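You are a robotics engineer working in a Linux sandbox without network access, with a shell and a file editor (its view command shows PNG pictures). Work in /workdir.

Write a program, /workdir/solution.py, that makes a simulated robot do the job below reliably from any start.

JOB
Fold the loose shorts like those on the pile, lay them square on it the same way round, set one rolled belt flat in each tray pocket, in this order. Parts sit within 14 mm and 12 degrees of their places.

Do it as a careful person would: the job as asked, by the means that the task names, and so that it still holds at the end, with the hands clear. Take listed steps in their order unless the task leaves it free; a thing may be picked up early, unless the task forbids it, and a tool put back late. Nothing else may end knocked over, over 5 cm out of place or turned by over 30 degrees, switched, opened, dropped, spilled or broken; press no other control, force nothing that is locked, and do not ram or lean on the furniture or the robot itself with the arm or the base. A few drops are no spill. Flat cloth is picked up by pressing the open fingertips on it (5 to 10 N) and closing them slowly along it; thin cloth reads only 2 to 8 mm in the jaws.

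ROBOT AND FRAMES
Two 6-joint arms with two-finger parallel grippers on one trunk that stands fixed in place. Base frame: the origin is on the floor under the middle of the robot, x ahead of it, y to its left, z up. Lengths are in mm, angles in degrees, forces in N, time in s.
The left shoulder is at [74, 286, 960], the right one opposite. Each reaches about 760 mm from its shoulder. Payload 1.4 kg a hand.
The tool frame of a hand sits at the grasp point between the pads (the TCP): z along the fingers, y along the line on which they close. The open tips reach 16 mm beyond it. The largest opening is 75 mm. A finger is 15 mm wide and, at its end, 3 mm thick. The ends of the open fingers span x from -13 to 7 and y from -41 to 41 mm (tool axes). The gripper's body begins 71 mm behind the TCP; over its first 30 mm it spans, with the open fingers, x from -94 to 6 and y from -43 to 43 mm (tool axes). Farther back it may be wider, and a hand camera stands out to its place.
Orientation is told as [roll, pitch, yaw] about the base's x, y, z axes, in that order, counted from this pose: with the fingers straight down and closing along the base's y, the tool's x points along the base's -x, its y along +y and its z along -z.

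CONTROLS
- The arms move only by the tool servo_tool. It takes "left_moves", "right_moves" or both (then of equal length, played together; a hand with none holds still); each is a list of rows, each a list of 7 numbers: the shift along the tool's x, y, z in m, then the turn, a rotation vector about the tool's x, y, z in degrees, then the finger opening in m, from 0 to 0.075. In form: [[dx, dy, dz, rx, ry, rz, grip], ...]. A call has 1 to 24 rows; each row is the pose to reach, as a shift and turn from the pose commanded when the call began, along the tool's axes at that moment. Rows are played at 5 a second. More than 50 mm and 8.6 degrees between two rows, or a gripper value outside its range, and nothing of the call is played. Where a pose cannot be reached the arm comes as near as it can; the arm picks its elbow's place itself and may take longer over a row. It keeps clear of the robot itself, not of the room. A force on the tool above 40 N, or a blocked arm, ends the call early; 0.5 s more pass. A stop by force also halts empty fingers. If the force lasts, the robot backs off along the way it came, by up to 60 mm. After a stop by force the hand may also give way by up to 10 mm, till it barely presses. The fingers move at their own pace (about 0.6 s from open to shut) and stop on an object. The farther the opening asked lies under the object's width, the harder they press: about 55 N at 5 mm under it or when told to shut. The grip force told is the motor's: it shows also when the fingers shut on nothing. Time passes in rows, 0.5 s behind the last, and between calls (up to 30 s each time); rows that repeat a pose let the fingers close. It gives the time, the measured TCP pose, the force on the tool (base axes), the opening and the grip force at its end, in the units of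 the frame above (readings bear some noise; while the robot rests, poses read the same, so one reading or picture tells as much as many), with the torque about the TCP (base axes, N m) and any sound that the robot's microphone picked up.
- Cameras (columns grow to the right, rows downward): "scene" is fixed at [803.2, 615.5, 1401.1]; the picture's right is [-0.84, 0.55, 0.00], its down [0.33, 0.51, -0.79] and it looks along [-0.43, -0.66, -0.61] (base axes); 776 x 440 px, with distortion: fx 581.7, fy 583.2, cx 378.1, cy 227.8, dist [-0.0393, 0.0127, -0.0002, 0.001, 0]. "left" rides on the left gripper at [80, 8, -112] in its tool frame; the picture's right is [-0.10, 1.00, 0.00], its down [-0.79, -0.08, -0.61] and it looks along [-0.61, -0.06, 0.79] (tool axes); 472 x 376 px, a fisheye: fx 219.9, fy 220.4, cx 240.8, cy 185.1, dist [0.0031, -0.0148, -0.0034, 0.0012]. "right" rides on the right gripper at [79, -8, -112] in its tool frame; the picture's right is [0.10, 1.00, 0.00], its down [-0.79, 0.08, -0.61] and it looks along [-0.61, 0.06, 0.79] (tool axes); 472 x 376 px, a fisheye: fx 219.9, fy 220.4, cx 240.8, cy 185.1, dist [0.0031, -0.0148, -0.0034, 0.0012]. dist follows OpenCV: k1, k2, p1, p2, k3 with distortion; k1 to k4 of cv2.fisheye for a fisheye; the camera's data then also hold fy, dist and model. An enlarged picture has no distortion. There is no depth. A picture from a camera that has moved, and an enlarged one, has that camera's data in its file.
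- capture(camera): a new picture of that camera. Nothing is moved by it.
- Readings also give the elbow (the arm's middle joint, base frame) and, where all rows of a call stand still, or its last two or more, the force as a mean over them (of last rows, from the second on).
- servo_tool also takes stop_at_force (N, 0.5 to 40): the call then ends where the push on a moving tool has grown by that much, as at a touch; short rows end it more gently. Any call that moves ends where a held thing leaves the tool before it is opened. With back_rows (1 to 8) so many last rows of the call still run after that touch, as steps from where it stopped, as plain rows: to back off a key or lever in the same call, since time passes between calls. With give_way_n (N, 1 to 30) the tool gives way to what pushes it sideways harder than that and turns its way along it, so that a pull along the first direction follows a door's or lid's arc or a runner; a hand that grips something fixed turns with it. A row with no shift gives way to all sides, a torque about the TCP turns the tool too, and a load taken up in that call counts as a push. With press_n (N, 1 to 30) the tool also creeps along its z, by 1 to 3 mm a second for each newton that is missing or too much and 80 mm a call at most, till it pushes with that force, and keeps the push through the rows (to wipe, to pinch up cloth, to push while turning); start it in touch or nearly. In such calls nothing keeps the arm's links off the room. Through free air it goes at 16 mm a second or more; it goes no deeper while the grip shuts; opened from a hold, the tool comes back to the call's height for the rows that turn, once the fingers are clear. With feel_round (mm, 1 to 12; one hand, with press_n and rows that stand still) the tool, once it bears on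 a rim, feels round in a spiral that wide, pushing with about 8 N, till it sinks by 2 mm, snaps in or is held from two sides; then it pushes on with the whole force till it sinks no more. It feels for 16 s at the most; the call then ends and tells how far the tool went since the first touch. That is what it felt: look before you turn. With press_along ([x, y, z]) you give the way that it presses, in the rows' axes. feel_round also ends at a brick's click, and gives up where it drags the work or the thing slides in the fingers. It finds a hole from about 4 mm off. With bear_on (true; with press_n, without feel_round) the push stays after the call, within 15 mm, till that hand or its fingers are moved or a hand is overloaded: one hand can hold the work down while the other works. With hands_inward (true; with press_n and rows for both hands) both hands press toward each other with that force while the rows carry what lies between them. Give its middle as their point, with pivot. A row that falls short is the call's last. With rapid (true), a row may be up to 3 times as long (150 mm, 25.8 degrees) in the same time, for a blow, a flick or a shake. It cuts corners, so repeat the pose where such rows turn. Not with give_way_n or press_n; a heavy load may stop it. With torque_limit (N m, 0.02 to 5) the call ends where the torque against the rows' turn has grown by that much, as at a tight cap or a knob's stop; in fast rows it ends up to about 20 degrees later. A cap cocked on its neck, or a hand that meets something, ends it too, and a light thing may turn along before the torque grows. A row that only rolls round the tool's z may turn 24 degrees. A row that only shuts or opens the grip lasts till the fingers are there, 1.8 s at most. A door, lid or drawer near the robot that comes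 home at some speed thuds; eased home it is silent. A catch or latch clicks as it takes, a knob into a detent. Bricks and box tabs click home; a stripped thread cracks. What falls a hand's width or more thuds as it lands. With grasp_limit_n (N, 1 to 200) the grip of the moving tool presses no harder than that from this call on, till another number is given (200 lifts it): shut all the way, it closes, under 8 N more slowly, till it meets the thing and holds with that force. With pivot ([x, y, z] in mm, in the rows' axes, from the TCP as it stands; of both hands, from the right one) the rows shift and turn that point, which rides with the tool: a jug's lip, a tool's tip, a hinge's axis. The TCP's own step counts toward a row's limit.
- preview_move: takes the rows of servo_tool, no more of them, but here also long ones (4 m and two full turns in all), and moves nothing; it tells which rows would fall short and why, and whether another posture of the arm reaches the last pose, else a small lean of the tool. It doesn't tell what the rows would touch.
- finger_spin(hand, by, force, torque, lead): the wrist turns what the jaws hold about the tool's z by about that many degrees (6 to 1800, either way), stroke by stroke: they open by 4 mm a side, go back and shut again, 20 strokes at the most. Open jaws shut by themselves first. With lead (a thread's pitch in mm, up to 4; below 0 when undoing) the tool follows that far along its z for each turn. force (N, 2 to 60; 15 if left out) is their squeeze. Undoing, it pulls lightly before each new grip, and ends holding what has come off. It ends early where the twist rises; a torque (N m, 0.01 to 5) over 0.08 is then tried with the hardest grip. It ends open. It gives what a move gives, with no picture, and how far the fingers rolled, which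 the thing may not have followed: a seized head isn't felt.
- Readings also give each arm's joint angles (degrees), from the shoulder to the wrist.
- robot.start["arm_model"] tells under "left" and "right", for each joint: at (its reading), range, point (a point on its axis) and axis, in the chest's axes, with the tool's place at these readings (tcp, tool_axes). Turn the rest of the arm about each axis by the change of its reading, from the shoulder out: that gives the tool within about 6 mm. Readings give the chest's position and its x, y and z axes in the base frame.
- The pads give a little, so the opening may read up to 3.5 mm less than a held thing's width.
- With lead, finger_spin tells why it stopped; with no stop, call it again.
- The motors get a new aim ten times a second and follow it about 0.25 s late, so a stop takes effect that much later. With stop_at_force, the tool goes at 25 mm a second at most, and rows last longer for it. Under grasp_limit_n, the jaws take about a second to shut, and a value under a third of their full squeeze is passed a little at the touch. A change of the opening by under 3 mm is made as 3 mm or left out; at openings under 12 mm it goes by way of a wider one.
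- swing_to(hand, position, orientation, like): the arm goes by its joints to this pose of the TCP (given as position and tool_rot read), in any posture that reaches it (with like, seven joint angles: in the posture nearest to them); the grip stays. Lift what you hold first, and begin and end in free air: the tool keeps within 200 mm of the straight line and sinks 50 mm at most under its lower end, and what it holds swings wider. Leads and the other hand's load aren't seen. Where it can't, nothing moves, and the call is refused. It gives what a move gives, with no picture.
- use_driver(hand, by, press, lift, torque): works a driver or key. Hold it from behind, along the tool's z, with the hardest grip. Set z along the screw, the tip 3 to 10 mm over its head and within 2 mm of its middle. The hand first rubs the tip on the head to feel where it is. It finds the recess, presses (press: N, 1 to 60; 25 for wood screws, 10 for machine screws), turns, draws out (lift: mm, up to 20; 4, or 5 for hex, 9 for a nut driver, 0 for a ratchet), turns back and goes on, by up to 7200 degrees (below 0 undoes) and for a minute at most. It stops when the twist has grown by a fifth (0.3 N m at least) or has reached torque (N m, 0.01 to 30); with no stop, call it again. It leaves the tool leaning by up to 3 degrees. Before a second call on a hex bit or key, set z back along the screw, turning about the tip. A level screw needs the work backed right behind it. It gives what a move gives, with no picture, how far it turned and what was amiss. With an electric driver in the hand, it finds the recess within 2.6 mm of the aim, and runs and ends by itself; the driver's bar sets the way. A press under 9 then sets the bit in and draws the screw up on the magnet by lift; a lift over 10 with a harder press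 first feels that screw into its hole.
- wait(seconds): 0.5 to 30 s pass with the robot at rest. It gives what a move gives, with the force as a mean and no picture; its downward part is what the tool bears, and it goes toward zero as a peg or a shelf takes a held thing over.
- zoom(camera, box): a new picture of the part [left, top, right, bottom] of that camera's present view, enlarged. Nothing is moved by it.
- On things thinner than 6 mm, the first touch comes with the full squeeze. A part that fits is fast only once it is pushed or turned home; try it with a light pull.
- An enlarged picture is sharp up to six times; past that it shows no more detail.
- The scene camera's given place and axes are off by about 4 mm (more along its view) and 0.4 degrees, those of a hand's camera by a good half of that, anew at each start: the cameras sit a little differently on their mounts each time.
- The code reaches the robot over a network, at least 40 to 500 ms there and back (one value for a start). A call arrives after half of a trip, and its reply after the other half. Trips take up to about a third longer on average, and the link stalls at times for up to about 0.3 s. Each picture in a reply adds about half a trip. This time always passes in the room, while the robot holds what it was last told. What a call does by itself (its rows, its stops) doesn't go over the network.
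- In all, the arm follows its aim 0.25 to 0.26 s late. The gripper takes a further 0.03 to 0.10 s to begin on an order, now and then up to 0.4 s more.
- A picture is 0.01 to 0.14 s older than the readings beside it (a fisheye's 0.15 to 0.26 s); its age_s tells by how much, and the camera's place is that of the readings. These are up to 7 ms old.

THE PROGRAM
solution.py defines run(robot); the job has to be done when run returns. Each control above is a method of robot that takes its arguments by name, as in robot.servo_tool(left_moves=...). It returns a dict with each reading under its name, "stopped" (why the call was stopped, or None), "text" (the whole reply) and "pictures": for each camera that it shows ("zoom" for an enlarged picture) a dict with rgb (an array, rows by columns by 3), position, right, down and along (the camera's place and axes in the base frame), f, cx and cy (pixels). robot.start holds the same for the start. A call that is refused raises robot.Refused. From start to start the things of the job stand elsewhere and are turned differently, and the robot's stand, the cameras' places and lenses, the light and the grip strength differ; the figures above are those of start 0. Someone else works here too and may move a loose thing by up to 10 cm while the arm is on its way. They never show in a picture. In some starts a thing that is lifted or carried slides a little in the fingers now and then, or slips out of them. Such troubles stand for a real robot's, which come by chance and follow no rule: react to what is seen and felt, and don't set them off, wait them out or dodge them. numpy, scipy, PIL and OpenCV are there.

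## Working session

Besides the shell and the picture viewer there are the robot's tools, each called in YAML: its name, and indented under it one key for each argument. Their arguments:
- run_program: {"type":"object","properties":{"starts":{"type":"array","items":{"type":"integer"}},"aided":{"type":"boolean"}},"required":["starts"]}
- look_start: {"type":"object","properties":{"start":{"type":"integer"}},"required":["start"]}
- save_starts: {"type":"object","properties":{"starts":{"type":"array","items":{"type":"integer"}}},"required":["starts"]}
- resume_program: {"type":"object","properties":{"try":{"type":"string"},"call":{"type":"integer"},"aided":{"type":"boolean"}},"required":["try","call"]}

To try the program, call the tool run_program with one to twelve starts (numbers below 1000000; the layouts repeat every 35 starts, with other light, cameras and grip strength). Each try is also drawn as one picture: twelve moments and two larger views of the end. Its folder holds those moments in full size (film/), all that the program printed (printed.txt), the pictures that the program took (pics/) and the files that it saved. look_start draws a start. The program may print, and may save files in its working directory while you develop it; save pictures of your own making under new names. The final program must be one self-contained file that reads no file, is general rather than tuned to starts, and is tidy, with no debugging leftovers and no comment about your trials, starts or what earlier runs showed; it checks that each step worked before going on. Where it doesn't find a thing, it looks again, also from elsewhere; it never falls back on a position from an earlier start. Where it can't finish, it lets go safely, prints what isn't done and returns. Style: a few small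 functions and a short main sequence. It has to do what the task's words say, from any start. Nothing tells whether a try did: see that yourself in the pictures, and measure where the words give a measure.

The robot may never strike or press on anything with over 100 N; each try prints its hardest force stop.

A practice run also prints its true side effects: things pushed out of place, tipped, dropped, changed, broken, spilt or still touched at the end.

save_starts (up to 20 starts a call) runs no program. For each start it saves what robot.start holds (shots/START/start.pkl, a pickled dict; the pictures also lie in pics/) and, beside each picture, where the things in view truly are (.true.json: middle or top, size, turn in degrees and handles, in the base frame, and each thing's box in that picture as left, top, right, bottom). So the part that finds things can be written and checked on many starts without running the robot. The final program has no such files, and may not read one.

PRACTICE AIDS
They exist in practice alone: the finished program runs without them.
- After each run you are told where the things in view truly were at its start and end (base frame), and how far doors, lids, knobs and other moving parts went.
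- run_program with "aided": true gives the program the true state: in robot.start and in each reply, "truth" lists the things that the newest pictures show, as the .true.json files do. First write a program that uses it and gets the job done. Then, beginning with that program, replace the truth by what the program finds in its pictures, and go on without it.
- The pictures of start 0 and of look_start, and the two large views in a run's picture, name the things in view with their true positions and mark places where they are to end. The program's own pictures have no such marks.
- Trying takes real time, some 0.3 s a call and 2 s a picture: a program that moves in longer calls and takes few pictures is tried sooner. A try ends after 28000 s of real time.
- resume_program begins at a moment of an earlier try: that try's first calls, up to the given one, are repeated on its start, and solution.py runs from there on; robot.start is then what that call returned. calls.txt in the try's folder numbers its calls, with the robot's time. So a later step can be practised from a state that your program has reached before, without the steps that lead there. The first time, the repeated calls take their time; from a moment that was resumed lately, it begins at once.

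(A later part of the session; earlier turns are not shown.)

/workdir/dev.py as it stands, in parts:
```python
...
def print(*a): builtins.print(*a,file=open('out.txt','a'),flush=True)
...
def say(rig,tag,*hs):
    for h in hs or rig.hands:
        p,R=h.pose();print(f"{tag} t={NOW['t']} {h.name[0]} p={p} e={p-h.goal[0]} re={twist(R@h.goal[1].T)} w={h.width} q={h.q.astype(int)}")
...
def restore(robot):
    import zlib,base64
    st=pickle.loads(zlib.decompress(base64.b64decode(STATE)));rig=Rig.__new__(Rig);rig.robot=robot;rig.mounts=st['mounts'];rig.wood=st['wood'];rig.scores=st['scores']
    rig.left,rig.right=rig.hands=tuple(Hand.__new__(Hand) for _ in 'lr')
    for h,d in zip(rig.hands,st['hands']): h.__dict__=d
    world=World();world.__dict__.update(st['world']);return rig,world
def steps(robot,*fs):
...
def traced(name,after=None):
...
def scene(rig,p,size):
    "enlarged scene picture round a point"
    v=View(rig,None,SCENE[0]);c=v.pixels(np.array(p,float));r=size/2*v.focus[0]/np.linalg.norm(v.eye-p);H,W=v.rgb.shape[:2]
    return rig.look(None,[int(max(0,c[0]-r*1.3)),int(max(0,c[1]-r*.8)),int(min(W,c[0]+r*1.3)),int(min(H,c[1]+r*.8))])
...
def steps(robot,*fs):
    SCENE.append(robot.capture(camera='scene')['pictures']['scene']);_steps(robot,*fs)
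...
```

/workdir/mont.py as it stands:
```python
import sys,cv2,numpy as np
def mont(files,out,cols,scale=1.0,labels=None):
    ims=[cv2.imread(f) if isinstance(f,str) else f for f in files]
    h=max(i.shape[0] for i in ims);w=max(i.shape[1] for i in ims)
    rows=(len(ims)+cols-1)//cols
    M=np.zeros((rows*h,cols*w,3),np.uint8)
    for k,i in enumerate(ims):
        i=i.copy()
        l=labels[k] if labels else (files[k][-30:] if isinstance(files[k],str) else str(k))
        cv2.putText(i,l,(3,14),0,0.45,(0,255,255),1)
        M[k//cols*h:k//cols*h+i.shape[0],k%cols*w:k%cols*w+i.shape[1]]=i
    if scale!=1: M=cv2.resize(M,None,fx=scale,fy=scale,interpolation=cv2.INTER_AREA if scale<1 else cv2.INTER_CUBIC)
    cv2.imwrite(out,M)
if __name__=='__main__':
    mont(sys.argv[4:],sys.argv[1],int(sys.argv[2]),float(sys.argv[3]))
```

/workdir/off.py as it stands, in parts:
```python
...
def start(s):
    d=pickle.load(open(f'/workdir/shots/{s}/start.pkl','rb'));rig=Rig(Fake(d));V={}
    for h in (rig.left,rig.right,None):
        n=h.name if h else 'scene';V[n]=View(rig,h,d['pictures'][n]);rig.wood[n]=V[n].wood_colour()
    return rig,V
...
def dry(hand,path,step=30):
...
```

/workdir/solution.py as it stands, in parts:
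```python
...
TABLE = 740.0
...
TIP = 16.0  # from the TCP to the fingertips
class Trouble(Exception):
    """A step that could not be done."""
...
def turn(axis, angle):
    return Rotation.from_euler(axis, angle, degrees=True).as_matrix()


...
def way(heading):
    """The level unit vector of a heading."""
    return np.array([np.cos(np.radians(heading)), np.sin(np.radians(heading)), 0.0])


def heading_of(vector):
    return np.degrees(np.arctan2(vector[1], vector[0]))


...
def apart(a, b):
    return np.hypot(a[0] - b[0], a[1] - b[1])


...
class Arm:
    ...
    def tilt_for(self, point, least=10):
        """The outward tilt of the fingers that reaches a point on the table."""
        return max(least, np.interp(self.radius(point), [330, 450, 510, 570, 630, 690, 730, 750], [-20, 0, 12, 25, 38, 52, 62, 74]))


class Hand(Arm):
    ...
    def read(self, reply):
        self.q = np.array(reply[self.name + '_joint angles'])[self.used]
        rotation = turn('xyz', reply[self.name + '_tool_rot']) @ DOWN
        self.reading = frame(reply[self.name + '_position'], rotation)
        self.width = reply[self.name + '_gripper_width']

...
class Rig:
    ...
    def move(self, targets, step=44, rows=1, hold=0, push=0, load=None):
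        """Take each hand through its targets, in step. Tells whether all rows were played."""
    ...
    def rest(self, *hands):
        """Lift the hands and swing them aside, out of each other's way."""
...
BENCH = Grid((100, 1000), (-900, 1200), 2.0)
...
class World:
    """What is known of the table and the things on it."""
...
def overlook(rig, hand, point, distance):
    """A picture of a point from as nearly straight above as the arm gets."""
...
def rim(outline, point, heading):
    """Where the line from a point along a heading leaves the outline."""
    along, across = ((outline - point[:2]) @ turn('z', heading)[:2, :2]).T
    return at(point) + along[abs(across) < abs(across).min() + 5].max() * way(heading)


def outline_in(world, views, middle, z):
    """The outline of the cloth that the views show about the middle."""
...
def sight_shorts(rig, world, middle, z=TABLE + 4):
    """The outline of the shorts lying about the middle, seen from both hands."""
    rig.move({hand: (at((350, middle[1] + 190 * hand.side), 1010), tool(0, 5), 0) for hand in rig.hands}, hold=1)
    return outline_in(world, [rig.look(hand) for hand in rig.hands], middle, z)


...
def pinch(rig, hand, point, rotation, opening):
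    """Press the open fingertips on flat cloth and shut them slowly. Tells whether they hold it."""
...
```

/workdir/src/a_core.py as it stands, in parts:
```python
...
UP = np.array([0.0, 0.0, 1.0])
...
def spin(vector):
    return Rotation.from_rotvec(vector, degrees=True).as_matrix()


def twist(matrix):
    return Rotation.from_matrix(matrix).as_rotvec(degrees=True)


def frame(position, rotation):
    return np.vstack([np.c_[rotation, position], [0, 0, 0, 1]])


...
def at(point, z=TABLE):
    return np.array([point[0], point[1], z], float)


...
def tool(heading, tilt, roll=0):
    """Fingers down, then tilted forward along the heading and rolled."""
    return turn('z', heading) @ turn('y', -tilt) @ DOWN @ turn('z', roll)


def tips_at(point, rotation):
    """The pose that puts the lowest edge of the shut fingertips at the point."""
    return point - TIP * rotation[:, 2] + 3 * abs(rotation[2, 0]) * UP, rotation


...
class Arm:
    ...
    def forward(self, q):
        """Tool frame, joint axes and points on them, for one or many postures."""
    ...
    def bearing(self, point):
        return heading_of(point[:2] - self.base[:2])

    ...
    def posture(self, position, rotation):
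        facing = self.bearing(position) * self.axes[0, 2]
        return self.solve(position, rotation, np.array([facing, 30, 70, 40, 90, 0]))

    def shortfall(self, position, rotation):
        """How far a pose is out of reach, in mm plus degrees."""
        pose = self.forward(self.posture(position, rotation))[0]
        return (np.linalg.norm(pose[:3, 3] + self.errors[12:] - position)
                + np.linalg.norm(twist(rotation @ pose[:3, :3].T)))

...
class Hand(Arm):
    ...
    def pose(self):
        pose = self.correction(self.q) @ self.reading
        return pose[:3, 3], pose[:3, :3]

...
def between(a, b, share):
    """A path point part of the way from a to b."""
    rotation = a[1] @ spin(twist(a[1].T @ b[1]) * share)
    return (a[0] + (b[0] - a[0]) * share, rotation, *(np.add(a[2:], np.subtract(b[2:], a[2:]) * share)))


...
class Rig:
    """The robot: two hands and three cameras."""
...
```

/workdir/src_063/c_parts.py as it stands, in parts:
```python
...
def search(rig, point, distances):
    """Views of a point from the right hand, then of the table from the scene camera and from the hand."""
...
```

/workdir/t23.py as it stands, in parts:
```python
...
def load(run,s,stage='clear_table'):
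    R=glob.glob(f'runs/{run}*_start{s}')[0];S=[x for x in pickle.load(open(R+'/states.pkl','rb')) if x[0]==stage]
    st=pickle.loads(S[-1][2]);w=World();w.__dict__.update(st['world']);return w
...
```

View /workdir/v/a.png

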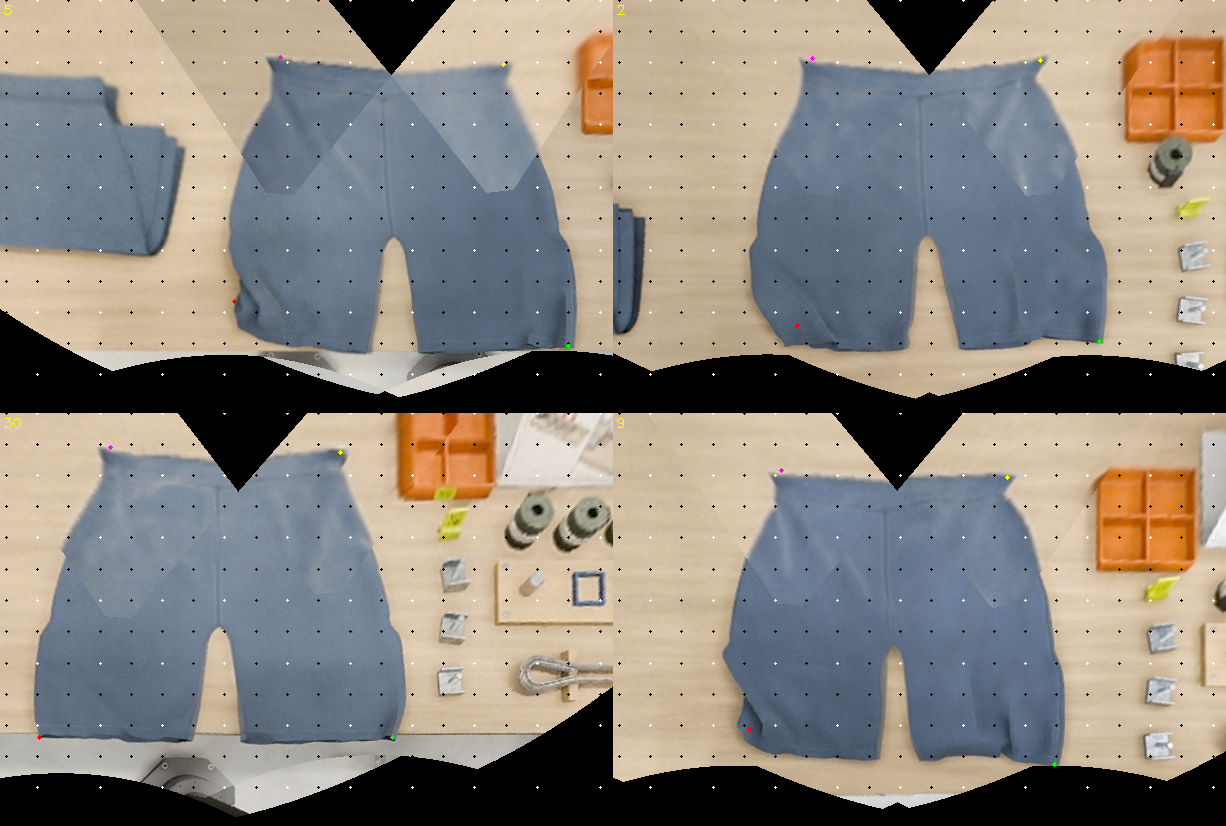

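```bash
cd /workdir && cat > t29.py <<'E'
from off import *
rig,V=start(0)
R,L=rig.right,rig.left
print('right I grip: rows y, cols x; best (tilt,shortfall,wrist x)')
for head in (0,8):
  for y in (-60,0,60,100,130,160,180,200):
    row=[]
    for x in (300,340,380,420):
        o=[]
        for tilt in range(0,66,5):
            p=tips_at(at((x,y)),tool(head,tilt));s=R.shortfall(*p)
            if s<2 and (p[0]-200*p[1][:,2])[0]>190:o.append(tilt)
        row.append((o[0],o[-1]) if o else None)
    print(head,y,row)
print('left M grip')
for y in (-60,-30,0,60,100,130,160,180,200):
    row=[]
    for x in (620,650,680,710):
        o=[tilt for tilt in range(0,76,5) if L.shortfall(*tips_at(at((x,y)),tool(0,tilt)))<2]
        row.append((o[0],o[-1]) if o else None)
    print(y,row)
print(R.limits)
E
python3 t29.py; cat e25.py | head -60; cat e26.py | head -60
```

```text
right I grip: rows y, cols x; best (tilt,shortfall,wrist x)
0 -60 [(0, 30), (0, 40), (0, 60), (0, 65)]
0 0 [(0, 30), (0, 40), (0, 60), (0, 65)]
0 60 [(0, 30), (0, 40), (0, 60), (5, 65)]
0 100 [(0, 30), (0, 40), (5, 60), (10, 65)]
0 130 [(0, 30), (0, 40), (10, 60), (20, 65)]
0 160 [(5, 30), (10, 40), (20, 60), (30, 65)]
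0 180 [(10, 30), (20, 40), (30, 60), (35, 65)]
0 200 [(20, 30), (30, 40), (35, 60), (45, 65)]
8 -60 [(0, 30), (0, 40), (0, 60), (0, 65)]
8 0 [(0, 30), (0, 40), (0, 60), (0, 65)]
8 60 [(0, 30), (0, 40), (0, 60), (5, 65)]
8 100 [(0, 30), (0, 40), (5, 60), (10, 65)]
8 130 [(0, 30), (5, 40), (10, 60), (20, 65)]
8 160 [(5, 30), (10, 40), (20, 60), (25, 65)]
8 180 [(10, 30), (20, 40), (25, 60), (30, 65)]
8 200 [(20, 30), (25, 40), (30, 60), (40, 65)]
left M grip
-60 [(45, 75), (55, 75), (65, 75), None]
-30 [(40, 75), (50, 75), (60, 75), (70, 75)]
0 [(35, 75), (45, 75), (50, 75), (60, 75)]
60 [(30, 75), (35, 75), (45, 75), (50, 75)]
100 [(25, 75), (30, 75), (40, 75), (45, 75)]
130 [(25, 75), (30, 75), (35, 75), (45, 75)]
160 [(20, 75), (25, 75), (35, 75), (40, 75)]
180 [(20, 75), (25, 75), (35, 75), (40, 75)]
200 [(20, 75), (25, 75), (30, 75), (40, 75)]
[[-145.  170.]
 [ -85.  115.]
 [  27.  169.]
 [ -84.   84.]
 [  10.  170.]
 [-115.  115.]]
def run(robot):
    b=Bot(robot);b.look([450,30,740],600)
    B=b.T[2].copy();A=b.T[3].copy();M=(A+B)/2
    path=[]
    for a in np.radians([20,45,70,90,110,135,160,180]):
        p=M+(A-M)*np.cos(a)+np.array([-125,0,75])*abs(np.sin(a))**.8+UP*12;k=a/np.pi
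        p[0]-=10*k;R=ori(-15-22*k,30+0*k if k<.6 else 30+(k-.6)/.4*36);path.append((tcp_for(p,R),R))
    b.go(left=path[:4],step=30,tag='half');b.look([450,30,740],600)
    b.go(left=path[4:],step=30,hold=1,tag='over')
    b.go(left=(None,None,25),n=1,hold=1)
    b.go(left=[(path[-1][0]+[-20,15,80],None),([450,330,1000],ori(0,25))])
    b.look([450,30,740],600)
def run(robot):
    b=Bot(robot)
    M=[660,-2,741];A=[652,-155,741]
    RM=ori(-18,44);RA=ori(8,32)
    edge2(b,dict(left=(M,RM,56,[0,1,0],12),right=(A,RA,64,[0,-1,0],16)),watch=None)
    yc=-20
    def both(x,z,t,w=78): return ([x,yc+w,z],ori(-30,t)),([x,yc-w,z],ori(30,t))
    P=[both(610,870,45),both(440,1100,55),both(300,1250,70),both(215,1240,70)]
    b.go(left=[p[0] for p in P[:1]],right=[p[1] for p in P[:1]],step=30,load=1,tag='up')
    b.go(left=[p[0] for p in P[1:3]],right=[p[1] for p in P[1:3]],step=35,load=1.8,hold=2,tag='hang');b.look([300,yc,1000],500)
    P=[both(215,1240,70),both(430,990,40),both(650,790,40),both(680,765,42)]
    b.go(left=[p[0] for p in P[:1]],right=[p[1] for p in P[:1]],step=25,hold=3);b.look([230,yc,1000],500)
    b.go(left=[p[0] for p in P[1:]],right=[p[1] for p in P[1:]],step=35,load=0,hold=1,tag='laid');b.look([450,yc,740],450)
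    b.go(left=(None,None,25),right=(None,None,25),n=1,hold=1)
    b.go(left=[([675,yc+85,850],None),([450,330,1000],ori(-20,25))],right=[([675,yc-85,850],None),([300,-450,1000],ori(0,15))])
    b.look([450,yc,740],450)
```

```bash
cd /workdir && cp -r src src_064 && cat > mk.py <<'E'
#!/usr/bin/env python3
# mk.py exp.py [runs stage [from]]
import sys,glob,pickle,zlib,base64
st={};fr=None
if len(sys.argv)>2:
    for name in sys.argv[2].split(','):
        R=[r for r in glob.glob(f'runs/{name}*') if r.endswith(name) or '_' not in name][0];calls=[l.split() for l in open(R+'/calls.txt')];fr=sys.argv[3]
        S=[s for s in pickle.load(open(R+'/states.pkl','rb')) if s[0]==fr][-1];st[S[1]]=base64.b64encode(zlib.compress(S[2])).decode()
        print(R,'call',max([int(l[0]) for l in calls if float(l[1])<=S[1]+0.05]),'t',S[1])
    if len(sys.argv)>4: fr=sys.argv[4]
src='\n\n'.join(open(f).read() for f in sorted(glob.glob('src/[a-z]_*.py')))
open('solution.py','w').write(src if sys.argv[1]=='final' else src+open('dev.py').read()+f'STATE={st!r}\nFROM={fr!r}\n'+open(sys.argv[1]).read())
E
sed -i "s/base64.b64decode(STATE)/base64.b64decode(STATE[min(STATE,key=lambda t:abs(t-robot.start['time_s']))])/" dev.py
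cat > x7.py <<'E'
def crotch_of(outline):
    cells = BENCH.cells(outline)
    defects = cv2.convexityDefects(cells, cv2.convexHull(cells, returnPoints=False))[:, 0]
    return at(outline[defects[defects[:, 3].argmax(), 2]])

def gap_middle(outline, point, heading):
    along, across = ((outline - point[:2]) @ turn('z', heading)[:2, :2]).T
    near = across[abs(along) < 4]
    return at(point) + (near[near > 0].min() + near[near < 0].max()) / 2 * way(heading + 90)

def take_spine(rig, world):
    left, right = rig.hands
    outline = sight_shorts(rig, world, world.waist - [230, 0, 0])
    crotch = crotch_of(outline)
    station = world.waist - [70, 0, 0]
    middle = (rim(outline, station, 90) + rim(outline, station, -90)) / 2
    heading = heading_of(middle - crotch)
    gap = gap_middle(outline, crotch - INSEAM * way(heading), heading)
    heading = heading_of(middle - gap)
    rig.rest(right)
    near = outline_in(world, [overlook(rig, left, station, 300)], station, TABLE + 4)
    middle2 = (rim(near, station, 90) + rim(near, station, -90)) / 2
    top = rim(near, middle, heading) - 18 * way(heading)
    print('crotch', crotch, 'middle', middle, middle2, 'gap', gap, 'top', top, 'heading', heading)
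    world.span, world.heading = apart(top, gap), heading
    rig.rest(left)
    a = pinch(rig, right, gap, tool(heading, np.interp(gap[1], [60, 200], [10, 35])), 75)
    scene(rig, gap, 300)
    b = pinch(rig, left, top, tool(heading, left.tilt_for(top, 16) + 4), 40)
    scene(rig, top, 300)
    if not (a and b): raise Trouble('spine')

def spine_poses(rig, world, top, heading, z, bank=0):
    ends = {rig.left: at(top, z), rig.right: at(top - (world.span - 4) * way(heading), z)}
    return {hand: tips_at(end, tool(heading, hand.tilt_for(end, 15) + 4)) for hand, end in ends.items()}

def fold_along(rig, world):
    end, final = at((max(630, world.edge + 400), world.waist[1] + 160)), 12
    start = rig.left.goal[0] + TIP * rig.left.goal[1][:, 2]
    def through(*stations, **how):
        poses = [spine_poses(rig, world, *s) for s in stations]
        return rig.move({hand: [p[hand] for p in poses] for hand in rig.hands}, **how)
    def lay(share, z): return end + 215 * share * way(final - 85), final + 20 * share, z
    through((start, world.heading, 830), step=25, load=1)
    scene(rig, world.waist - [230, 0, -40], 620); say(rig, 'lift')
    through(((start + lay(1, 0)[0]) / 2, 14, 990), lay(1, 1075), step=30, hold=4, load=1.8)
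    scene(rig, at(lay(1, 0)[0] - 200 * way(32), 920), 620); say(rig, 'hang')
    through(lay(0.85, 1010), lay(0.25, 820), lay(0.08, 775), lay(0, 762), step=25, hold=1, load=0)
    scene(rig, end - [200, 150, 0], 620); say(rig, 'laid')
    rig.move({hand: (None, None, 25) for hand in rig.hands}, hold=1)
    rig.move({hand: (hand.goal[0] + [0, 8, 100], None) for hand in rig.hands})
    world.half, world.heading = end - 215 * way(final) - 120 * way(final + 90), final

def check(rig, world):
    rig.rest(rig.right); rig.rest(rig.left)
    t = shorts_truth(scene(rig, world.half, 620))
    if t:
        P = (np.array(t['own_corners'] + [t['neck']]) - t['neck']) @ turn('z', world.heading)
        print(P.astype(int).tolist(), t['lies_open'], t['top_z'])
    sight_shorts(rig, world, world.half)
def shorts_truth(*vs):
    for v in vs:
        for t in v.truth or []:
            if 'own_corners' in t: return t
INSEAM = 45
for n in 'pinch scoop'.split(): traced(n,widths)
def run(robot): steps(robot,take_spine,fold_along,check)
E
cat > t30.py <<'E'
from off import *
exec(open('x7.py').read().split('INSEAM = ')[0])
rig,V=start(0)
for yc,edge in ((-60,240),(0,290),(50,140),(120,190),(200,290),(200,190)):
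    w=World();w.waist=at((max(680,edge+425),yc));w.edge=edge;w.span=300
    end, final = at((max(630, edge + 400), yc + 160)), 12
    lay=lambda share,z:(end + 215 * share * way(final - 85), final + 20 * share, z)
    s=w.waist-[20,0,0]
    P=[spine_poses(rig,w,*x) for x in [(s,0,755),(s,0,830),((s+lay(1,0)[0])/2,14,990),lay(1,1075),lay(.85,1010),lay(.25,820),lay(0,762)]]
    for h in rig.hands: print(yc,edge,h.name,dry(h,[p[h] for p in P])[:2],[int(h.shortfall(*p[h])) for p in P],P[3][h][0].astype(int),P[-1][h][0].astype(int))
E
python3 t30.py; ./mk.py x7.py 064_start5,064_start30,064_start2,064_start9,064_start18 carry_hem take_spine
```

```text
-60 240 left (55, 17) [0, 0, 20, 55, 33, 0, 0] [ 689 -113 1081] [630  97 776]
-60 240 right (4, 10) [0, 0, 0, 4, 0, 0, 0] [ 447 -265 1091] [345  37 778]
0 290 left (59, 11) [0, 0, 16, 59, 32, 0, 0] [ 739  -53 1081] [678 157 775]
0 290 right (9, 9) [0, 0, 0, 9, 0, 0, 0] [ 497 -205 1091] [395  97 778]
50 140 left (33, 12) [0, 0, 12, 33, 22, 0, 0] [ 681   -2 1085] [622 208 777]
50 140 right (4, 7) [0, 0, 0, 4, 0, 0, 0] [ 437 -155 1091] [335 147 778]
120 190 left (28, 12) [0, 0, 10, 28, 18, 0, 0] [ 682   67 1087] [622 278 777]
120 190 right (7, 7) [0, 0, 0, 7, 0, 0, 0] [ 437  -85 1091] [331 216 777]
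200 290 left (26, 9) [0, 0, 7, 26, 15, 0, 0] [ 741  147 1085] [679 357 775]
200 290 right (20, 8) [2, 5, 10, 20, 10, 0, 9] [ 496   -5 1091] [387 295 773]
200 190 left (25, 10) [0, 0, 8, 25, 14, 0, 0] [ 683  148 1088] [622 358 777]
200 190 right (13, 7) [1, 4, 9, 24, 22, 0, 8] [ 437   -5 1091] [328 295 774]
runs/064_start5 call 249 t 393.3
runs/064_start30 call 265 t 363.4
runs/064_start2 call 258 t 400.0
runs/064_start9 call 226 t 290.7
runs/064_start18 call 229 t 333.6
```

```bash
cd /workdir && python3 - <<'E'
s=open('x7.py').read()
s=s.replace("""    return {hand: tips_at(end, tool(heading, hand.tilt_for(end, 15) + 4)) for hand, end in ends.items()}""","""    return {hand: reaching(hand, end, heading) for hand, end in ends.items()}

def reaching(hand, point, heading, least=20):
    poses = [tips_at(point, tool(heading, tilt)) for tilt in range(least, 86, 5)]
    misses = [max(1, hand.shortfall(position + 12 * way(hand.bearing(point)), rotation)) for position, rotation in poses]
    return poses[np.argmin(misses)]""")
s=s.replace("pinch(rig, right, gap, tool(heading, np.interp(gap[1], [60, 200], [10, 35])), 75)","pinch(rig, right, gap, reaching(right, gap, heading)[1], 75)")
s=s.replace("tool(heading, left.tilt_for(top, 16) + 4), 40)","reaching(left, top, heading)[1], 40)")
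s=s.replace("max(630, world.edge + 400)","max(610, world.edge + 380)")
open('x7.py','w').write(s)
s=open('t30.py').read().replace("max(630, edge + 400)","max(610, edge + 380)").replace("P[-1][h][0].astype(int))","P[-1][h][0].astype(int),[int(np.degrees(np.arccos(-p[h][1][2,2]))) for p in P])");open('t30.py','w').write(s)
E
time python3 t30.py; ./mk.py x7.py 064_start5,064_start30,064_start2,064_start9,064_start18 carry_hem take_spine
```

```text
-60 240 left (43, 12) [0, 0, 5, 43, 20, 0, 0] [ 669 -114 1079] [612  98 777] [65, 65, 85, 85, 85, 45, 30]
-60 240 right (0, 8) [0, 0, 0, 0, 0, 0, 0] [ 426 -266 1090] [325  37 778] [20, 20, 20, 24, 20, 20, 20]
0 290 left (44, 10) [0, 0, 3, 44, 20, 0, 0] [ 719  -54 1079] [659 157 776] [59, 59, 85, 85, 85, 50, 40]
0 290 right (0, 7) [0, 0, 0, 0, 0, 0, 0] [ 475 -206 1090] [375  97 778] [20, 20, 20, 29, 20, 20, 20]
50 140 left (9, 18) [0, 0, 0, 9, 0, 0, 0] [ 659   -4 1079] [604 208 778] [45, 45, 70, 85, 85, 29, 20]
50 140 right (0, 7) [0, 0, 0, 0, 0, 0, 0] [ 416 -156 1090] [315 147 778] [20, 20, 20, 24, 20, 20, 20]
120 190 left (0, 8) [0, 0, 0, 0, 0, 0, 0] [ 659   65 1079] [604 278 778] [34, 39, 59, 85, 70, 24, 20]
120 190 right (0, 6) [0, 0, 0, 0, 0, 0, 0] [ 416  -86 1090] [311 216 776] [20, 20, 20, 24, 20, 20, 35]
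200 290 left (1, 8) [0, 0, 0, 1, 0, 0, 0] [ 719  145 1079] [661 358 776] [39, 39, 65, 85, 75, 39, 35]
200 290 right (0, 10) [0, 0, 0, 0, 0, 0, 0] [ 473   -7 1089] [365 295 767] [50, 50, 40, 39, 34, 45, 80]
200 190 left (0, 8) [0, 0, 0, 0, 0, 0, 0] [ 659  146 1082] [604 358 778] [29, 34, 50, 75, 59, 24, 20]
200 190 right (0, 8) [0, 0, 0, 0, 0, 0, 0] [ 414   -7 1089] [305 295 770] [39, 45, 35, 34, 24, 39, 70]
runs/064_start5 call 249 t 393.3
runs/064_start30 call 265 t 363.4
runs/064_start2 call 258 t 400.0
runs/064_start9 call 226 t 290.7
runs/064_start18 call 229 t 333.6
real	0m3.717s
user	0m3.842s
sys	0m0.064s
```

```bash
cd /workdir && python3 - <<'E'
s=open('x7.py').read()
s=s.replace("""    return {hand: reaching(hand, end, heading) for hand, end in ends.items()}
""","""    return {hand: leaning(hand, end, tool(heading, 25)) for hand, end in ends.items()}

def leaning(hand, point, rotation):
    outward = way(hand.bearing(point))
    poses = [tips_at(point, spin(np.cross(outward, UP) * lean) @ rotation) for lean in range(0, 71, 5)]
    return min(poses, key=lambda pose: max(1, hand.shortfall(pose[0] + 12 * outward, pose[1])))
""")
open('x7.py','w').write(s)
E
time python3 t30.py; ./mk.py x7.py 064_start5,064_start30,064_start2,064_start9,064_start18 carry_hem take_spine
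```

```text
-60 240 left (0, 4) [0, 0, 0, 0, 0, 0, 0] [ 667 -102 1078] [612  99 777] [52, 57, 69, 81, 69, 37, 29]
-60 240 right (0, 10) [0, 0, 0, 0, 0, 0, 0] [ 426 -266 1090] [323  37 777] [24, 24, 25, 24, 24, 24, 25]
0 290 left (0, 8) [0, 0, 0, 0, 0, 0, 0] [ 717  -44 1078] [661 159 776] [53, 58, 75, 83, 76, 42, 34]
0 290 right (0, 8) [0, 0, 0, 0, 0, 0, 0] [ 474 -206 1090] [373  97 777] [24, 24, 25, 29, 24, 24, 25]
50 140 left (0, 5) [0, 0, 0, 0, 0, 0, 0] [ 657    5 1082] [603 208 777] [39, 44, 56, 70, 58, 29, 25]
50 140 right (0, 8) [0, 0, 0, 0, 0, 0, 0] [ 416 -156 1090] [313 147 777] [24, 24, 25, 24, 24, 24, 25]
120 190 left (0, 9) [0, 0, 0, 0, 0, 0, 0] [ 658   73 1084] [603 278 777] [34, 39, 52, 62, 54, 24, 25]
120 190 right (0, 9) [0, 0, 0, 0, 0, 0, 0] [ 416  -86 1090] [313 215 777] [24, 24, 25, 24, 24, 24, 28]
200 290 left (0, 4) [0, 0, 0, 0, 0, 0, 0] [ 717  152 1082] [660 358 776] [39, 39, 58, 69, 61, 39, 34]
200 290 right (0, 6) [0, 0, 0, 0, 0, 0, 0] [ 473   -8 1089] [370 291 774] [31, 35, 33, 39, 34, 37, 49]
200 190 left (0, 6) [0, 0, 0, 0, 0, 0, 0] [ 659  152 1085] [603 358 777] [29, 34, 48, 59, 51, 24, 25]
200 190 right (0, 6) [0, 0, 0, 0, 0, 0, 0] [ 414   -7 1089] [311 291 775] [31, 31, 29, 34, 24, 32, 44]
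runs/064_start5 call 249 t 393.3
runs/064_start30 call 265 t 363.4
runs/064_start2 call 258 t 400.0
runs/064_start9 call 226 t 290.7
runs/064_start18 call 229 t 333.6
real	0m3.593s
user	0m3.731s
sys	0m0.061s
```

resume_program:
  try: "064_start5"
  call: 249
  aided: true

```text
start 5: the program ran to its end; ended at 443 s after 33 calls; force stops 0; side effects: work shorts is still touched; picture: runs/065_start5/film.png
truly, at the start (base frame, mm): blue work shorts middle [489.0, 44.0, 773.0], its own corners (two of the hem, then the upper outer ends) [[443.0, 60.0, 741.0], [441.0, -54.0, 741.0], [548.0, -76.0, 747.0], [583.0, 44.0, 742.0]], the middle of its top edge [511.0, -30.0, 741.0], 18% lying open; orange tray middle [680.0, -356.0, 751.0], turned -85.0 degrees; rolled belt middle [352.0, -369.0, 758.0], turned -151.0 degrees; rolled belt middle [323.0, -481.0, 758.0], turned -66.0 degrees; rolled belt middle [530.0, -169.0, 758.0], turned -95.0 degrees; rolled belt middle [359.0, -256.0, 758.0], turned -165.0 degrees; clip body middle [320.0, -560.0, 759.0], turned -86.0 degrees; clip body middle [405.0, -564.0, 759.0], turned -97.0 degrees; clip body middle [490.0, -568.0, 759.0], turned -81.0 degrees; lot tag middle [565.0, -560.0, 759.0], turned -82.0 degrees
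truly, at the end (base frame, mm): blue work shorts middle [471.0, -73.0, 746.0], its own corners (two of the hem, then the upper outer ends) [[306.0, 167.0, 742.0], [238.0, -329.0, 753.0], [692.0, -245.0, 750.0], [694.0, 112.0, 756.0]], the middle of its top edge [700.0, -78.0, 741.0], 86% lying open; orange tray middle [666.0, -448.0, 751.0], turned -91.0 degrees; rolled belt middle [437.0, -480.0, 758.0], turned -163.0 degrees; rolled belt middle [659.0, -574.0, 758.0], turned -81.0 degrees; rolled belt middle [575.0, -654.0, 758.0], turned -145.0 degrees; rolled belt middle [513.0, -454.0, 758.0], turned 168.0 degrees
ion.py", line 1470, in take_spine
    if not (a and b): raise Trouble('spine')
                      ^^^^^^^^^^^^^^^^^^^^^^
<run_path>.Trouble: spine
```

resume_program:
  try: "064_start30"
  call: 265
  aided: true

```text
start 30: the program ran to its end; ended at 416 s after 37 calls; force stops 0; side effects: work shorts is still touched; picture: runs/066_start30/film.png
truly, at the start (base frame, mm): blue work shorts middle [477.0, 528.0, 773.0], its own corners (two of the hem, then the upper outer ends) [[429.0, 537.0, 741.0], [444.0, 423.0, 741.0], [552.0, 416.0, 747.0], [570.0, 541.0, 742.0]], the middle of its top edge [509.0, 457.0, 741.0], 18% lying open; orange tray middle [703.0, 32.0, 751.0], turned -54.0 degrees; rolled belt middle [357.0, -5.0, 758.0], turned 134.0 degrees; rolled belt middle [500.0, -77.0, 758.0], turned 36.0 degrees; rolled belt middle [539.0, 293.0, 758.0], turned -92.0 degrees; rolled belt middle [503.0, 212.0, 758.0], turned 11.0 degrees; looped wire rope middle [380.0, -465.0, 759.0], turned -90.0 degrees; rope rest middle [380.0, -450.0, 747.0], turned -90.0 degrees; clip body middle [370.0, -160.0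, 759.0], turned -86.0 degrees; clip body middle [455.0, -164.0, 759.0], turned -97.0 degrees; clip body middle [540.0, -168.0, 759.0], turned -81.0 degrees; clip saddle middle [375.0, -730.0, 744.0], turned -96.0 degrees; clip saddle middle [460.0, -730.0, 744.0], turned -85.0 degrees; lot tag middle [615.0, -160.0, 759.0], turned -82.0 degrees
truly, at the end (base frame, mm): blue work shorts middle [505.0, 207.0, 744.0], its own corners (two of the hem, then the upper outer ends) [[267.0, 459.0, 737.0], [270.0, -29.0, 755.0], [728.0, 16.0, 749.0], [733.0, 385.0, 747.0]], the middle of its top edge [736.0, 194.0, 742.0], 89% lying open; orange tray middle [747.0, -151.0, 751.0], turned -89.0 degrees; rolled belt middle [618.0, -279.0, 758.0], turned 91.0 degrees; rolled belt middle [613.0, -361.0, 758.0], turned 3.0 degrees; rolled belt middle [614.0, -529.0, 758.0], turned 164.0 degrees; rolled belt middle [615.0, -445.0, 758.0], turned -53.0 degrees; clip body middle [370.0, -160.0, 759.0], turned -86.0 degrees; clip body middle [455.0, -164.0, 759.0], turned -97.0 degrees; lot tag middle [615.0, -160.0, 759.0], turned -82.0 degrees; clip body middle [540.0, -168.0, 759.0], turned -81.0 degrees
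ion.py", line 1470, in take_spine
    if not (a and b): raise Trouble('spine')
                      ^^^^^^^^^^^^^^^^^^^^^^
<run_path>.Trouble: spine
```

```bash
cd /workdir; ls -lat runs | head -5; for r in $(ls runs | tail -2); do echo $r; cat runs/$r/out.txt; done
```

```text
total 480
drwxr-xr-x   4 agent agent 4096 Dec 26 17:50 066_start30
drwxr-xr-x 120 agent agent 4096 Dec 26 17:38 .
drwxr-xr-x   4 agent agent 4096 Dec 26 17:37 065_start5
drwxr-xr-x  12 agent agent 4096 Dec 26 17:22 ..
065_start5
== take_spine t 0 real 632
crotch [422. -70. 740.] middle [610. -66. 740.] [610. -23. 740.] gap [377.  -71.1 740. ] top [676.  -64.6 740. ] heading 1.2450246062655033
430 pinch ( right [377.  -71.1 740. ] R 75) -> True
      w 0.0 1.8
   !! 437.1 servo_tool None ['left hand out of reach, approached as far as the arm can: row 17 (row 17: the arm would meet the other arm; short by 20.0 mm and 2.0 degrees)']
   !! 438.2 servo_tool None ['left hand out of reach, approached as far as the arm can: row 1 (row 1: the arm would meet the other arm; short by 31.0 mm and 1.0 degrees)']
   !! 439.2 servo_tool None ['left hand out of reach, approached as far as the arm can: row 1 (row 1: the arm would meet the other arm; short by 37.0 mm and 0.0 degrees)']
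439 pinch ( left [676.  -64.6 740. ] R 40) -> False
      w 41.1 1.8
Traceback (most recent call last):
  File "solution.py", line 1412, in steps
    mark(rig,world,f.__name__);f(rig,world)
                               ~^^^^^^^^^^^
  File "solution.py", line 1470, in take_spine
    if not (a and b): raise Trouble('spine')
                      ^^^^^^^^^^^^^^^^^^^^^^
<run_path>.Trouble: spine

066_start30
== take_spine t 0 real 545
crotch [460. 206. 740.] middle [645. 207. 740.] [645. 240. 740.] gap [415. 209. 740.] top [714.  206.4 740. ] heading -0.49411360051585007
401 pinch ( right [415. 209. 740.] R 75) -> True
      w 0.0 3.6
   !! 411.8 servo_tool None ['left hand out of reach, approached as far as the arm can: row 2 (row 2: the arm would meet the other arm; short by 12.0 mm and 2.0 degrees)']
413 pinch ( left [714.  206.4 740. ] R 40) -> False
      w 40.1 3.6
Traceback (most recent call last):
  File "solution.py", line 1412, in steps
    mark(rig,world,f.__name__);f(rig,world)
                               ~^^^^^^^^^^^
  File "solution.py", line 1470, in take_spine
    if not (a and b): raise Trouble('spine')
                      ^^^^^^^^^^^^^^^^^^^^^^
<run_path>.Trouble: spine
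```

```bash
cd /workdir && cat > x8.py <<'E'
def prow(hand, poses):
    out=[]
    for p,R in poses:
        row=np.linalg.inv(hand.ordered)@frame(p,R);out.append([*(row[:3,3]/1000).tolist(),*twist(row[:3,:3]).tolist(),0.04])
    return out
def run(robot):
    rig=Rig(robot);rig.rest(*rig.hands);L,R=rig.hands;rng=np.random.default_rng(int(abs(robot.start['left_position'][1])*10));D=[]
    def rnd(hand):
        while 1:
            p=np.array([rng.uniform(280,720),hand.side*rng.uniform(-220,120),rng.choice([760,760,rng.uniform(760,1100)])])
            Rm=tool(hand.bearing(p)*rng.uniform(-.2,1)+rng.uniform(-15,15),rng.uniform(10,65),rng.uniform(-60,60)*rng.choice([0,1]))
            if hand.shortfall(p,Rm)<1 and (p-200*Rm[:,2])[0]>200: return p,Rm
    n=0
    while n<260:
        a,b=(L,R) if n%2 else (R,L)   # a stands, b comes
        A=rnd(a);B=rnd(b)
        if not 100<np.linalg.norm(A[0]-B[0])<360: continue
        T=turn('z',b.side*75);S=(T@(B[0]-b.base)+b.base,T@B[1])
        path=[]
        for ang in np.linspace(75,0,16):
            T=turn('z',b.side*ang);path.append((T@(B[0]-b.base)+b.base,T@B[1]))
        t=time.time()
        try: r=robot.preview_move(**{a.name+'_moves':prow(a,[a.goal]+[A]*16),b.name+'_moves':prow(b,[S]+path)})
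        except Exception as e: print('EX',str(e)[:200]);n+=1;continue
        D.append((a.name,A,path,r['text']));n+=1
        if n<8: print(time.time()-t,list(r),r['text'][:900])
        pickle.dump(D,open('prev.pkl','wb'))
E
./mk.py x8.py
```

```text
(no output)
```

run_program:
  starts: [0,1]

```text
start 0: the program ran to its end; ended at 74 s after 263 calls; force stops 0; side effects: none; picture: runs/067_start0/film.png
truly, at the start (base frame, mm): blue work shorts middle [502.0, 260.0, 773.0], its own corners (two of the hem, then the upper outer ends) [[454.0, 252.0, 741.0], [507.0, 150.0, 741.0], [611.0, 182.0, 747.0], [585.0, 304.0, 742.0]], the middle of its top edge [557.0, 205.0, 741.0], 18% lying open; orange tray middle [664.0, -195.0, 751.0], turned 157.0 degrees; rolled belt middle [431.0, -27.0, 758.0], turned 160.0 degrees; rolled belt middle [360.0, -319.0, 758.0], turned 90.0 degrees; rolled belt middle [483.0, -180.0, 758.0], turned -83.0 degrees; rolled belt middle [498.0, -279.0, 758.0], turned -80.0 degrees; clip body middle [370.0, -410.0, 759.0], turned -86.0 degrees; looped wire rope middle [380.0, -715.0, 759.0], turned -90.0 degrees; clip body middle [455.0, -414.0, 759.0], turned -97.0 degrees; rope rest middle [380.0, -700.0, 747.0], turned -90.0 degrees; clip body middle [540.0, -418.0, 759.0], turned -81.0 degrees
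truly, at the end (base frame, mm): blue work shorts middle [502.0, 260.0, 773.0], its own corners (two of the hem, then the upper outer ends) [[454.0, 252.0, 741.0], [507.0, 150.0, 741.0], [611.0, 182.0, 747.0], [585.0, 304.0, 742.0]], the middle of its top edge [557.0, 205.0, 741.0], 18% lying open; orange tray middle [664.0, -195.0, 751.0], turned 157.0 degrees; rolled belt middle [431.0, -27.0, 758.0], turned 160.0 degrees; rolled belt middle [360.0, -319.0, 758.0], turned 90.0 degrees; rolled belt middle [483.0, -180.0, 758.0], turned -83.0 degrees; rolled belt middle [498.0, -279.0, 758.0], turned -80.0 degrees; clip body middle [370.0, -410.0, 759.0], turned -86.0 degrees; clip body middle [455.0, -414.0, 759.0], turned -97.0 degrees; folded work shorts middle [502.0, 572.0, 764.0], turned -95.0 degrees; clip body middle [540.0, -418.0, 759.0], turned -81.0 degrees; folded work shorts middle [493.0, 566.0, 748.0], turned -97.0 degrees; looped wire rope middle [380.0, -715.0, 759.0], turned -90.0 degrees; lot tag middle [615.0, -410.0, 759.0], turned -82.0 degrees; rope rest middle [380.0, -700.0, 747.0], turned -90.0 degrees

start 1: the program ran to its end; ended at 25 s after 263 calls; force stops 0; side effects: none; picture: runs/067_start1/film.png
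truly, at the start (base frame, mm): blue work shorts middle [444.0, 148.0, 773.0], its own corners (two of the hem, then the upper outer ends) [[395.0, 148.0, 741.0], [431.0, 39.0, 741.0], [539.0, 53.0, 747.0], [533.0, 178.0, 742.0]], the middle of its top edge [489.0, 85.0, 741.0], 18% lying open; orange tray middle [676.0, -133.0, 751.0], turned 76.0 degrees; rolled belt middle [535.0, -155.0, 758.0], turned 87.0 degrees; rolled belt middle [409.0, -327.0, 758.0], turned -90.0 degrees; rolled belt middle [328.0, -203.0, 758.0], turned 162.0 degrees; rolled belt middle [423.0, -213.0, 758.0], turned -161.0 degrees; clip body middle [320.0, -460.0, 759.0], turned -86.0 degrees; clip body middle [405.0, -464.0, 759.0], turned -97.0 degrees; clip body middle [490.0, -468.0, 759.0], turned -81.0 degrees; lot tag middle [565.0, -460.0, 759.0], turned -82.0 degrees
truly, at the end (base frame, mm): blue work shorts middle [444.0, 148.0, 773.0], its own corners (two of the hem, then the upper outer ends) [[395.0, 148.0, 741.0], [431.0, 39.0, 741.0], [539.0, 53.0, 747.0], [533.0, 178.0, 742.0]], the middle of its top edge [489.0, 85.0, 741.0], 18% lying open; orange tray middle [676.0, -133.0, 751.0], turned 76.0 degrees; rolled belt middle [535.0, -155.0, 758.0], turned 87.0 degrees; rolled belt middle [409.0, -327.0, 758.0], turned -90.0 degrees; rolled belt middle [328.0, -203.0, 758.0], turned 162.0 degrees; rolled belt middle [423.0, -213.0, 758.0], turned -161.0 degrees; clip body middle [320.0, -460.0, 759.0], turned -86.0 degrees; clip body middle [405.0, -464.0, 759.0], turned -97.0 degrees; clip body middle [490.0, -468.0, 759.0], turned -81.0 degrees; folded work shorts middle [473.0, 581.0, 764.0], turned -91.0 degrees; folded work shorts middle [465.0, 570.0, 748.0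], turned -94.0 degrees; lot tag middle [565.0, -460.0, 759.0], turned -82.0 degrees; looped wire rope middle [330.0, -765.0, 759.0], turned -90.0 degrees
```

```bash
cd /workdir; r=$(ls runs | tail -1); echo $r; head -c 5000 runs/$r/out.txt
```

```text
067_start1
0.17600798606872559 ['stopped', 'text', 'every row is in reach', 'pictures'] every row is in reach
0.36231112480163574 ['stopped', 'text', 'right hand would fall short', 'pictures'] right hand would fall short: row 12, 13, 14, 15, 16, 17 (row 12: the arm would meet the other arm; short by 27.0 mm and 3.0 degrees; another posture of the arm reaches the last pose)
0.20733308792114258 ['stopped', 'text', 'every row is in reach', 'pictures'] every row is in reach
0.19195866584777832 ['stopped', 'text', 'every row is in reach', 'pictures'] every row is in reach
0.3970913887023926 ['stopped', 'text', 'left hand would fall short', 'pictures'] left hand would fall short: row 12, 13, 14, 15, 16, 17 (row 12: the arm would meet the other arm; short by 23.0 mm and 2.0 degrees; another posture of the arm reaches the last pose)
0.1870574951171875 ['stopped', 'text', 'every row is in reach', 'pictures'] every row is in reach
0.30123066902160645 ['stopped', 'text', 'left hand would fall short', 'pictures'] left hand would fall short: row 11, 12, 13, 14, 15, 16, 17 (row 11: the arm would meet the other arm; short by 47.0 mm and 5.0 degrees; another posture of the arm reaches the last pose)
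```

```bash
cd /workdir && cat > t31.py <<'E'
from off import *
import re
rig,V=start(0);H={'left':rig.left,'right':rig.right}
print(rig.left.points,rig.left.axes,rig.left.tool)
D=sum((pickle.load(open(f'runs/067_start{s}/prev.pkl','rb')) for s in (0,1)),[])
def chain(h,q):
    pose,axes,pts=h.forward(q);p=pose[:3,3];Rm=pose[:3,:3]
    return np.array([pts[1],pts[2],pts[3],pts[4],p-110*Rm[:,2],p-70*Rm[:,2],p,p+Rm@[80,0,-112],p+Rm@[-60,0,-90]])
S=[]
for name,A,path,text in D:
    a=H[name];b=H['left' if name=='right' else 'right'];ca=chain(a,a.posture(*A))
    m=re.search(r'(\w+) hand would fall short: row [\d, ]+\(row (\d+): ([^;]*); short by ([\d.]+) mm',text)
    if not m: S.append((0,ca,chain(b,b.posture(*path[-1]))));continue
    if m[1]!=b.name or 'other arm' not in m[3] or int(m[2])<3: continue
    i=int(m[2])-2;sh=float(m[4]);st=np.linalg.norm(path[i][0]-path[i-1][0])
    if sh>st+3: continue
    p,Rm,*_=between((*path[i],0,0),(*path[i-1],0,0),sh/st);S.append((1,ca,chain(b,b.posture(p,Rm))))
print(len(S),sum(s[0] for s in S))
pickle.dump(S,open('v/coll.pkl','wb'))
SEG=[(0,1),(1,2),(2,3),(3,5),(5,6),(7,7),(8,8)];N=['upper','fore','wrist','body','fing','cam','rack']
def dists(ca,cb):
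    t=np.linspace(0,1,15)[:,None];f=lambda c:np.array([c[i]*(1-t)+c[j]*t for i,j in SEG]);A,B=f(ca),f(cb)
    return np.linalg.norm(A[:,None,:,None]-B[None,:,None,:],axis=-1).min((2,3))
Dm=np.array([dists(*s[1:]) for s in S]);hit=np.array([s[0] for s in S])>0
def res(r):
    g=(Dm-r[:,None]-r[None]).min((1,2));return np.where(hit,g,np.minimum(g,0))
for r0 in ([50,50,50,50,30,30,30],[60,60,60,60,20,0,0],[40,40,60,70,50,50,50]):
    f=least_squares(res,np.array(r0,float),loss='soft_l1',f_scale=4);e=res(f.x);print(dict(zip(N,f.x.round())),np.percentile(e[hit],[2,10,50,90,98]),(e[~hit]<-5).sum())
E
python3 t31.py
```

```text
[[  60.   300.1  919.1]
 [  73.9  285.7  960. ]
 [ 138.3  219.5 1207.3]
 [ 313.8   38.9 1222.2]
 [ 341.6   10.4 1148.4]
 [ 314.2   38.7 1112.9]] [[ 0.    0.   -1.  ]
 [ 0.72  0.7   0.  ]
 [ 0.72  0.7   0.  ]
 [ 0.72  0.7   0.  ]
 [ 0.7  -0.72  0.  ]
 [-0.    0.    1.  ]] [[ -1.    0.    0.  270.8]
 [  0.    1.   -0.   38.6]
 [ -0.   -0.   -1.  981.7]
 [  0.    0.    0.    1. ]]
510 311
{'upper': np.float64(79.0), 'fore': np.float64(31.0), 'wrist': np.float64(53.0), 'body': np.float64(-68.0), 'fing': np.float64(33.0), 'cam': np.float64(7.0), 'rack': np.float64(47.0)} [-31.05 -18.14   1.    20.4   36.7 ] 10
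{'upper': np.float64(77.0), 'fore': np.float64(27.0), 'wrist': np.float64(55.0), 'body': np.float64(21.0), 'fing': np.float64(33.0), 'cam': np.float64(8.0), 'rack': np.float64(0.0)} [-30.21 -19.53   0.66  24.04  44.86] 10
{'upper': np.float64(77.0), 'fore': np.float64(27.0), 'wrist': np.float64(55.0), 'body': np.float64(-24.0), 'fing': np.float64(33.0), 'cam': np.float64(10.0), 'rack': np.float64(-64.0)} [-30.92 -19.61   0.67  23.75  44.6 ] 10
```

```bash
cd /workdir && cat >> t31.py <<'E'
fr=[]
for name,A,path,text in D:
    m=re.search(r'(\w+) hand would fall short: row [\d, ]+\(row (\d+): ([^;]*); short by ([\d.]+) mm',text)
    if m and int(m[2])>2: i=int(m[2])-2;fr.append(float(m[4])/np.linalg.norm(path[i][0]-path[i-1][0]))
print(np.histogram(fr,np.arange(0,1.3,.05))[0])
import collections;print(collections.Counter(re.sub(r'[\d.,]+ ?','',d[3])[:110] for d in D).most_common(6))
# other skeletons
def skel(c,kind):
    sh,el,w1,w2,b0,b1,p,cam,rack=c
    return {'a':[(sh,el),(el,w2),(w2,p)],'b':[(sh,el),(el,w1),(w1,w2),(w2,b1),(b1,p)],'c':[(sh,el),(el,w1),(w1,p)],'d':[(sh,el),(el,w1),(w1,w2),(w2,b0),(b0,b1),(b1,p),(b0,cam),(b1,rack),(el,el),(w1,w1),(w2,w2)]}[kind]
t=np.linspace(0,1,15)[:,None]
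for kind in 'abcd':
    f=lambda c:np.array([i*(1-t)+j*t for i,j in skel(c,kind)])
    Dm=np.array([np.linalg.norm(f(s[1])[:,None,:,None]-f(s[2])[None,:,None,:],axis=-1).min((2,3)) for s in S])
    best=min((least_squares(res,np.random.uniform(30,70,Dm.shape[1]),loss='soft_l1',f_scale=4) for _ in range(25)),key=lambda f:f.cost);e=res(best.x)
    print(kind,best.x.round(),np.percentile(e[hit],[2,10,50,90,98]),(e[~hit]<-5).sum())
    G=(Dm-best.x[:,None]-best.x[None])[hit].reshape(hit.sum(),-1).argmin(1);print(collections.Counter(tuple(sorted(divmod(int(g),Dm.shape[1]))) for g in G).most_common(8))
E
python3 t31.py | tail -12
```

```text
{'upper': np.float64(77.0), 'fore': np.float64(27.0), 'wrist': np.float64(55.0), 'body': np.float64(21.0), 'fing': np.float64(33.0), 'cam': np.float64(8.0), 'rack': np.float64(0.0)} [-30.21 -19.53   0.66  24.04  44.86] 10
{'upper': np.float64(77.0), 'fore': np.float64(27.0), 'wrist': np.float64(55.0), 'body': np.float64(-24.0), 'fing': np.float64(33.0), 'cam': np.float64(10.0), 'rack': np.float64(-64.0)} [-30.92 -19.61   0.67  23.75  44.6 ] 10
[ 0  8 19 23 22 12 10 16 12 10 13 20 19 17 14 19 19 11 17 14 14  7  0  0  0]
[('every row is in reach', 199), ('left hand would fall short: row (row : the arm would meet the other arm; short by mm and degrees; another post', 162), ('right hand would fall short: row (row : the arm would meet the other arm; short by mm and degrees; another pos', 147), ("right hand would fall short: row (row : the arm would meet the robot's body; short by mm and degrees; no clear", 5), ("left hand would fall short: row (row : the arm would meet the robot's body; short by mm and degrees; another p", 3), ('left hand would fall short: row (row : the arm would meet the other arm; short by mm and degrees; no clear pos', 3)]
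a [81. 46. 49.] [-47.25 -24.65   1.28  28.46  57.93] 15
[((2, 2), 138), ((1, 2), 138), ((1, 1), 20), ((0, 2), 11), ((0, 1), 4)]
b [81. 32. 54. 47. 34.] [-36.81 -18.5    1.22  26.23  56.55] 10
[((2, 2), 115), ((2, 3), 51), ((1, 2), 44), ((2, 4), 40), ((0, 2), 21), ((3, 4), 19), ((3, 3), 11), ((4, 4), 4)]
c [86.  6. 63.] [-76.26 -45.76   3.08  32.39  56.32] 29
[((2, 2), 276), ((0, 2), 34), ((1, 2), 1)]
d [32. 29. 28. 24. 16. 30.  5. 41. 80. 62. 50.] [-39.87 -17.06   0.21  22.67  34.22] 8
[((9, 10), 67), ((10, 10), 38), ((7, 10), 29), ((5, 9), 26), ((7, 9), 24), ((1, 10), 16), ((6, 7), 13), ((5, 10), 13)]
```

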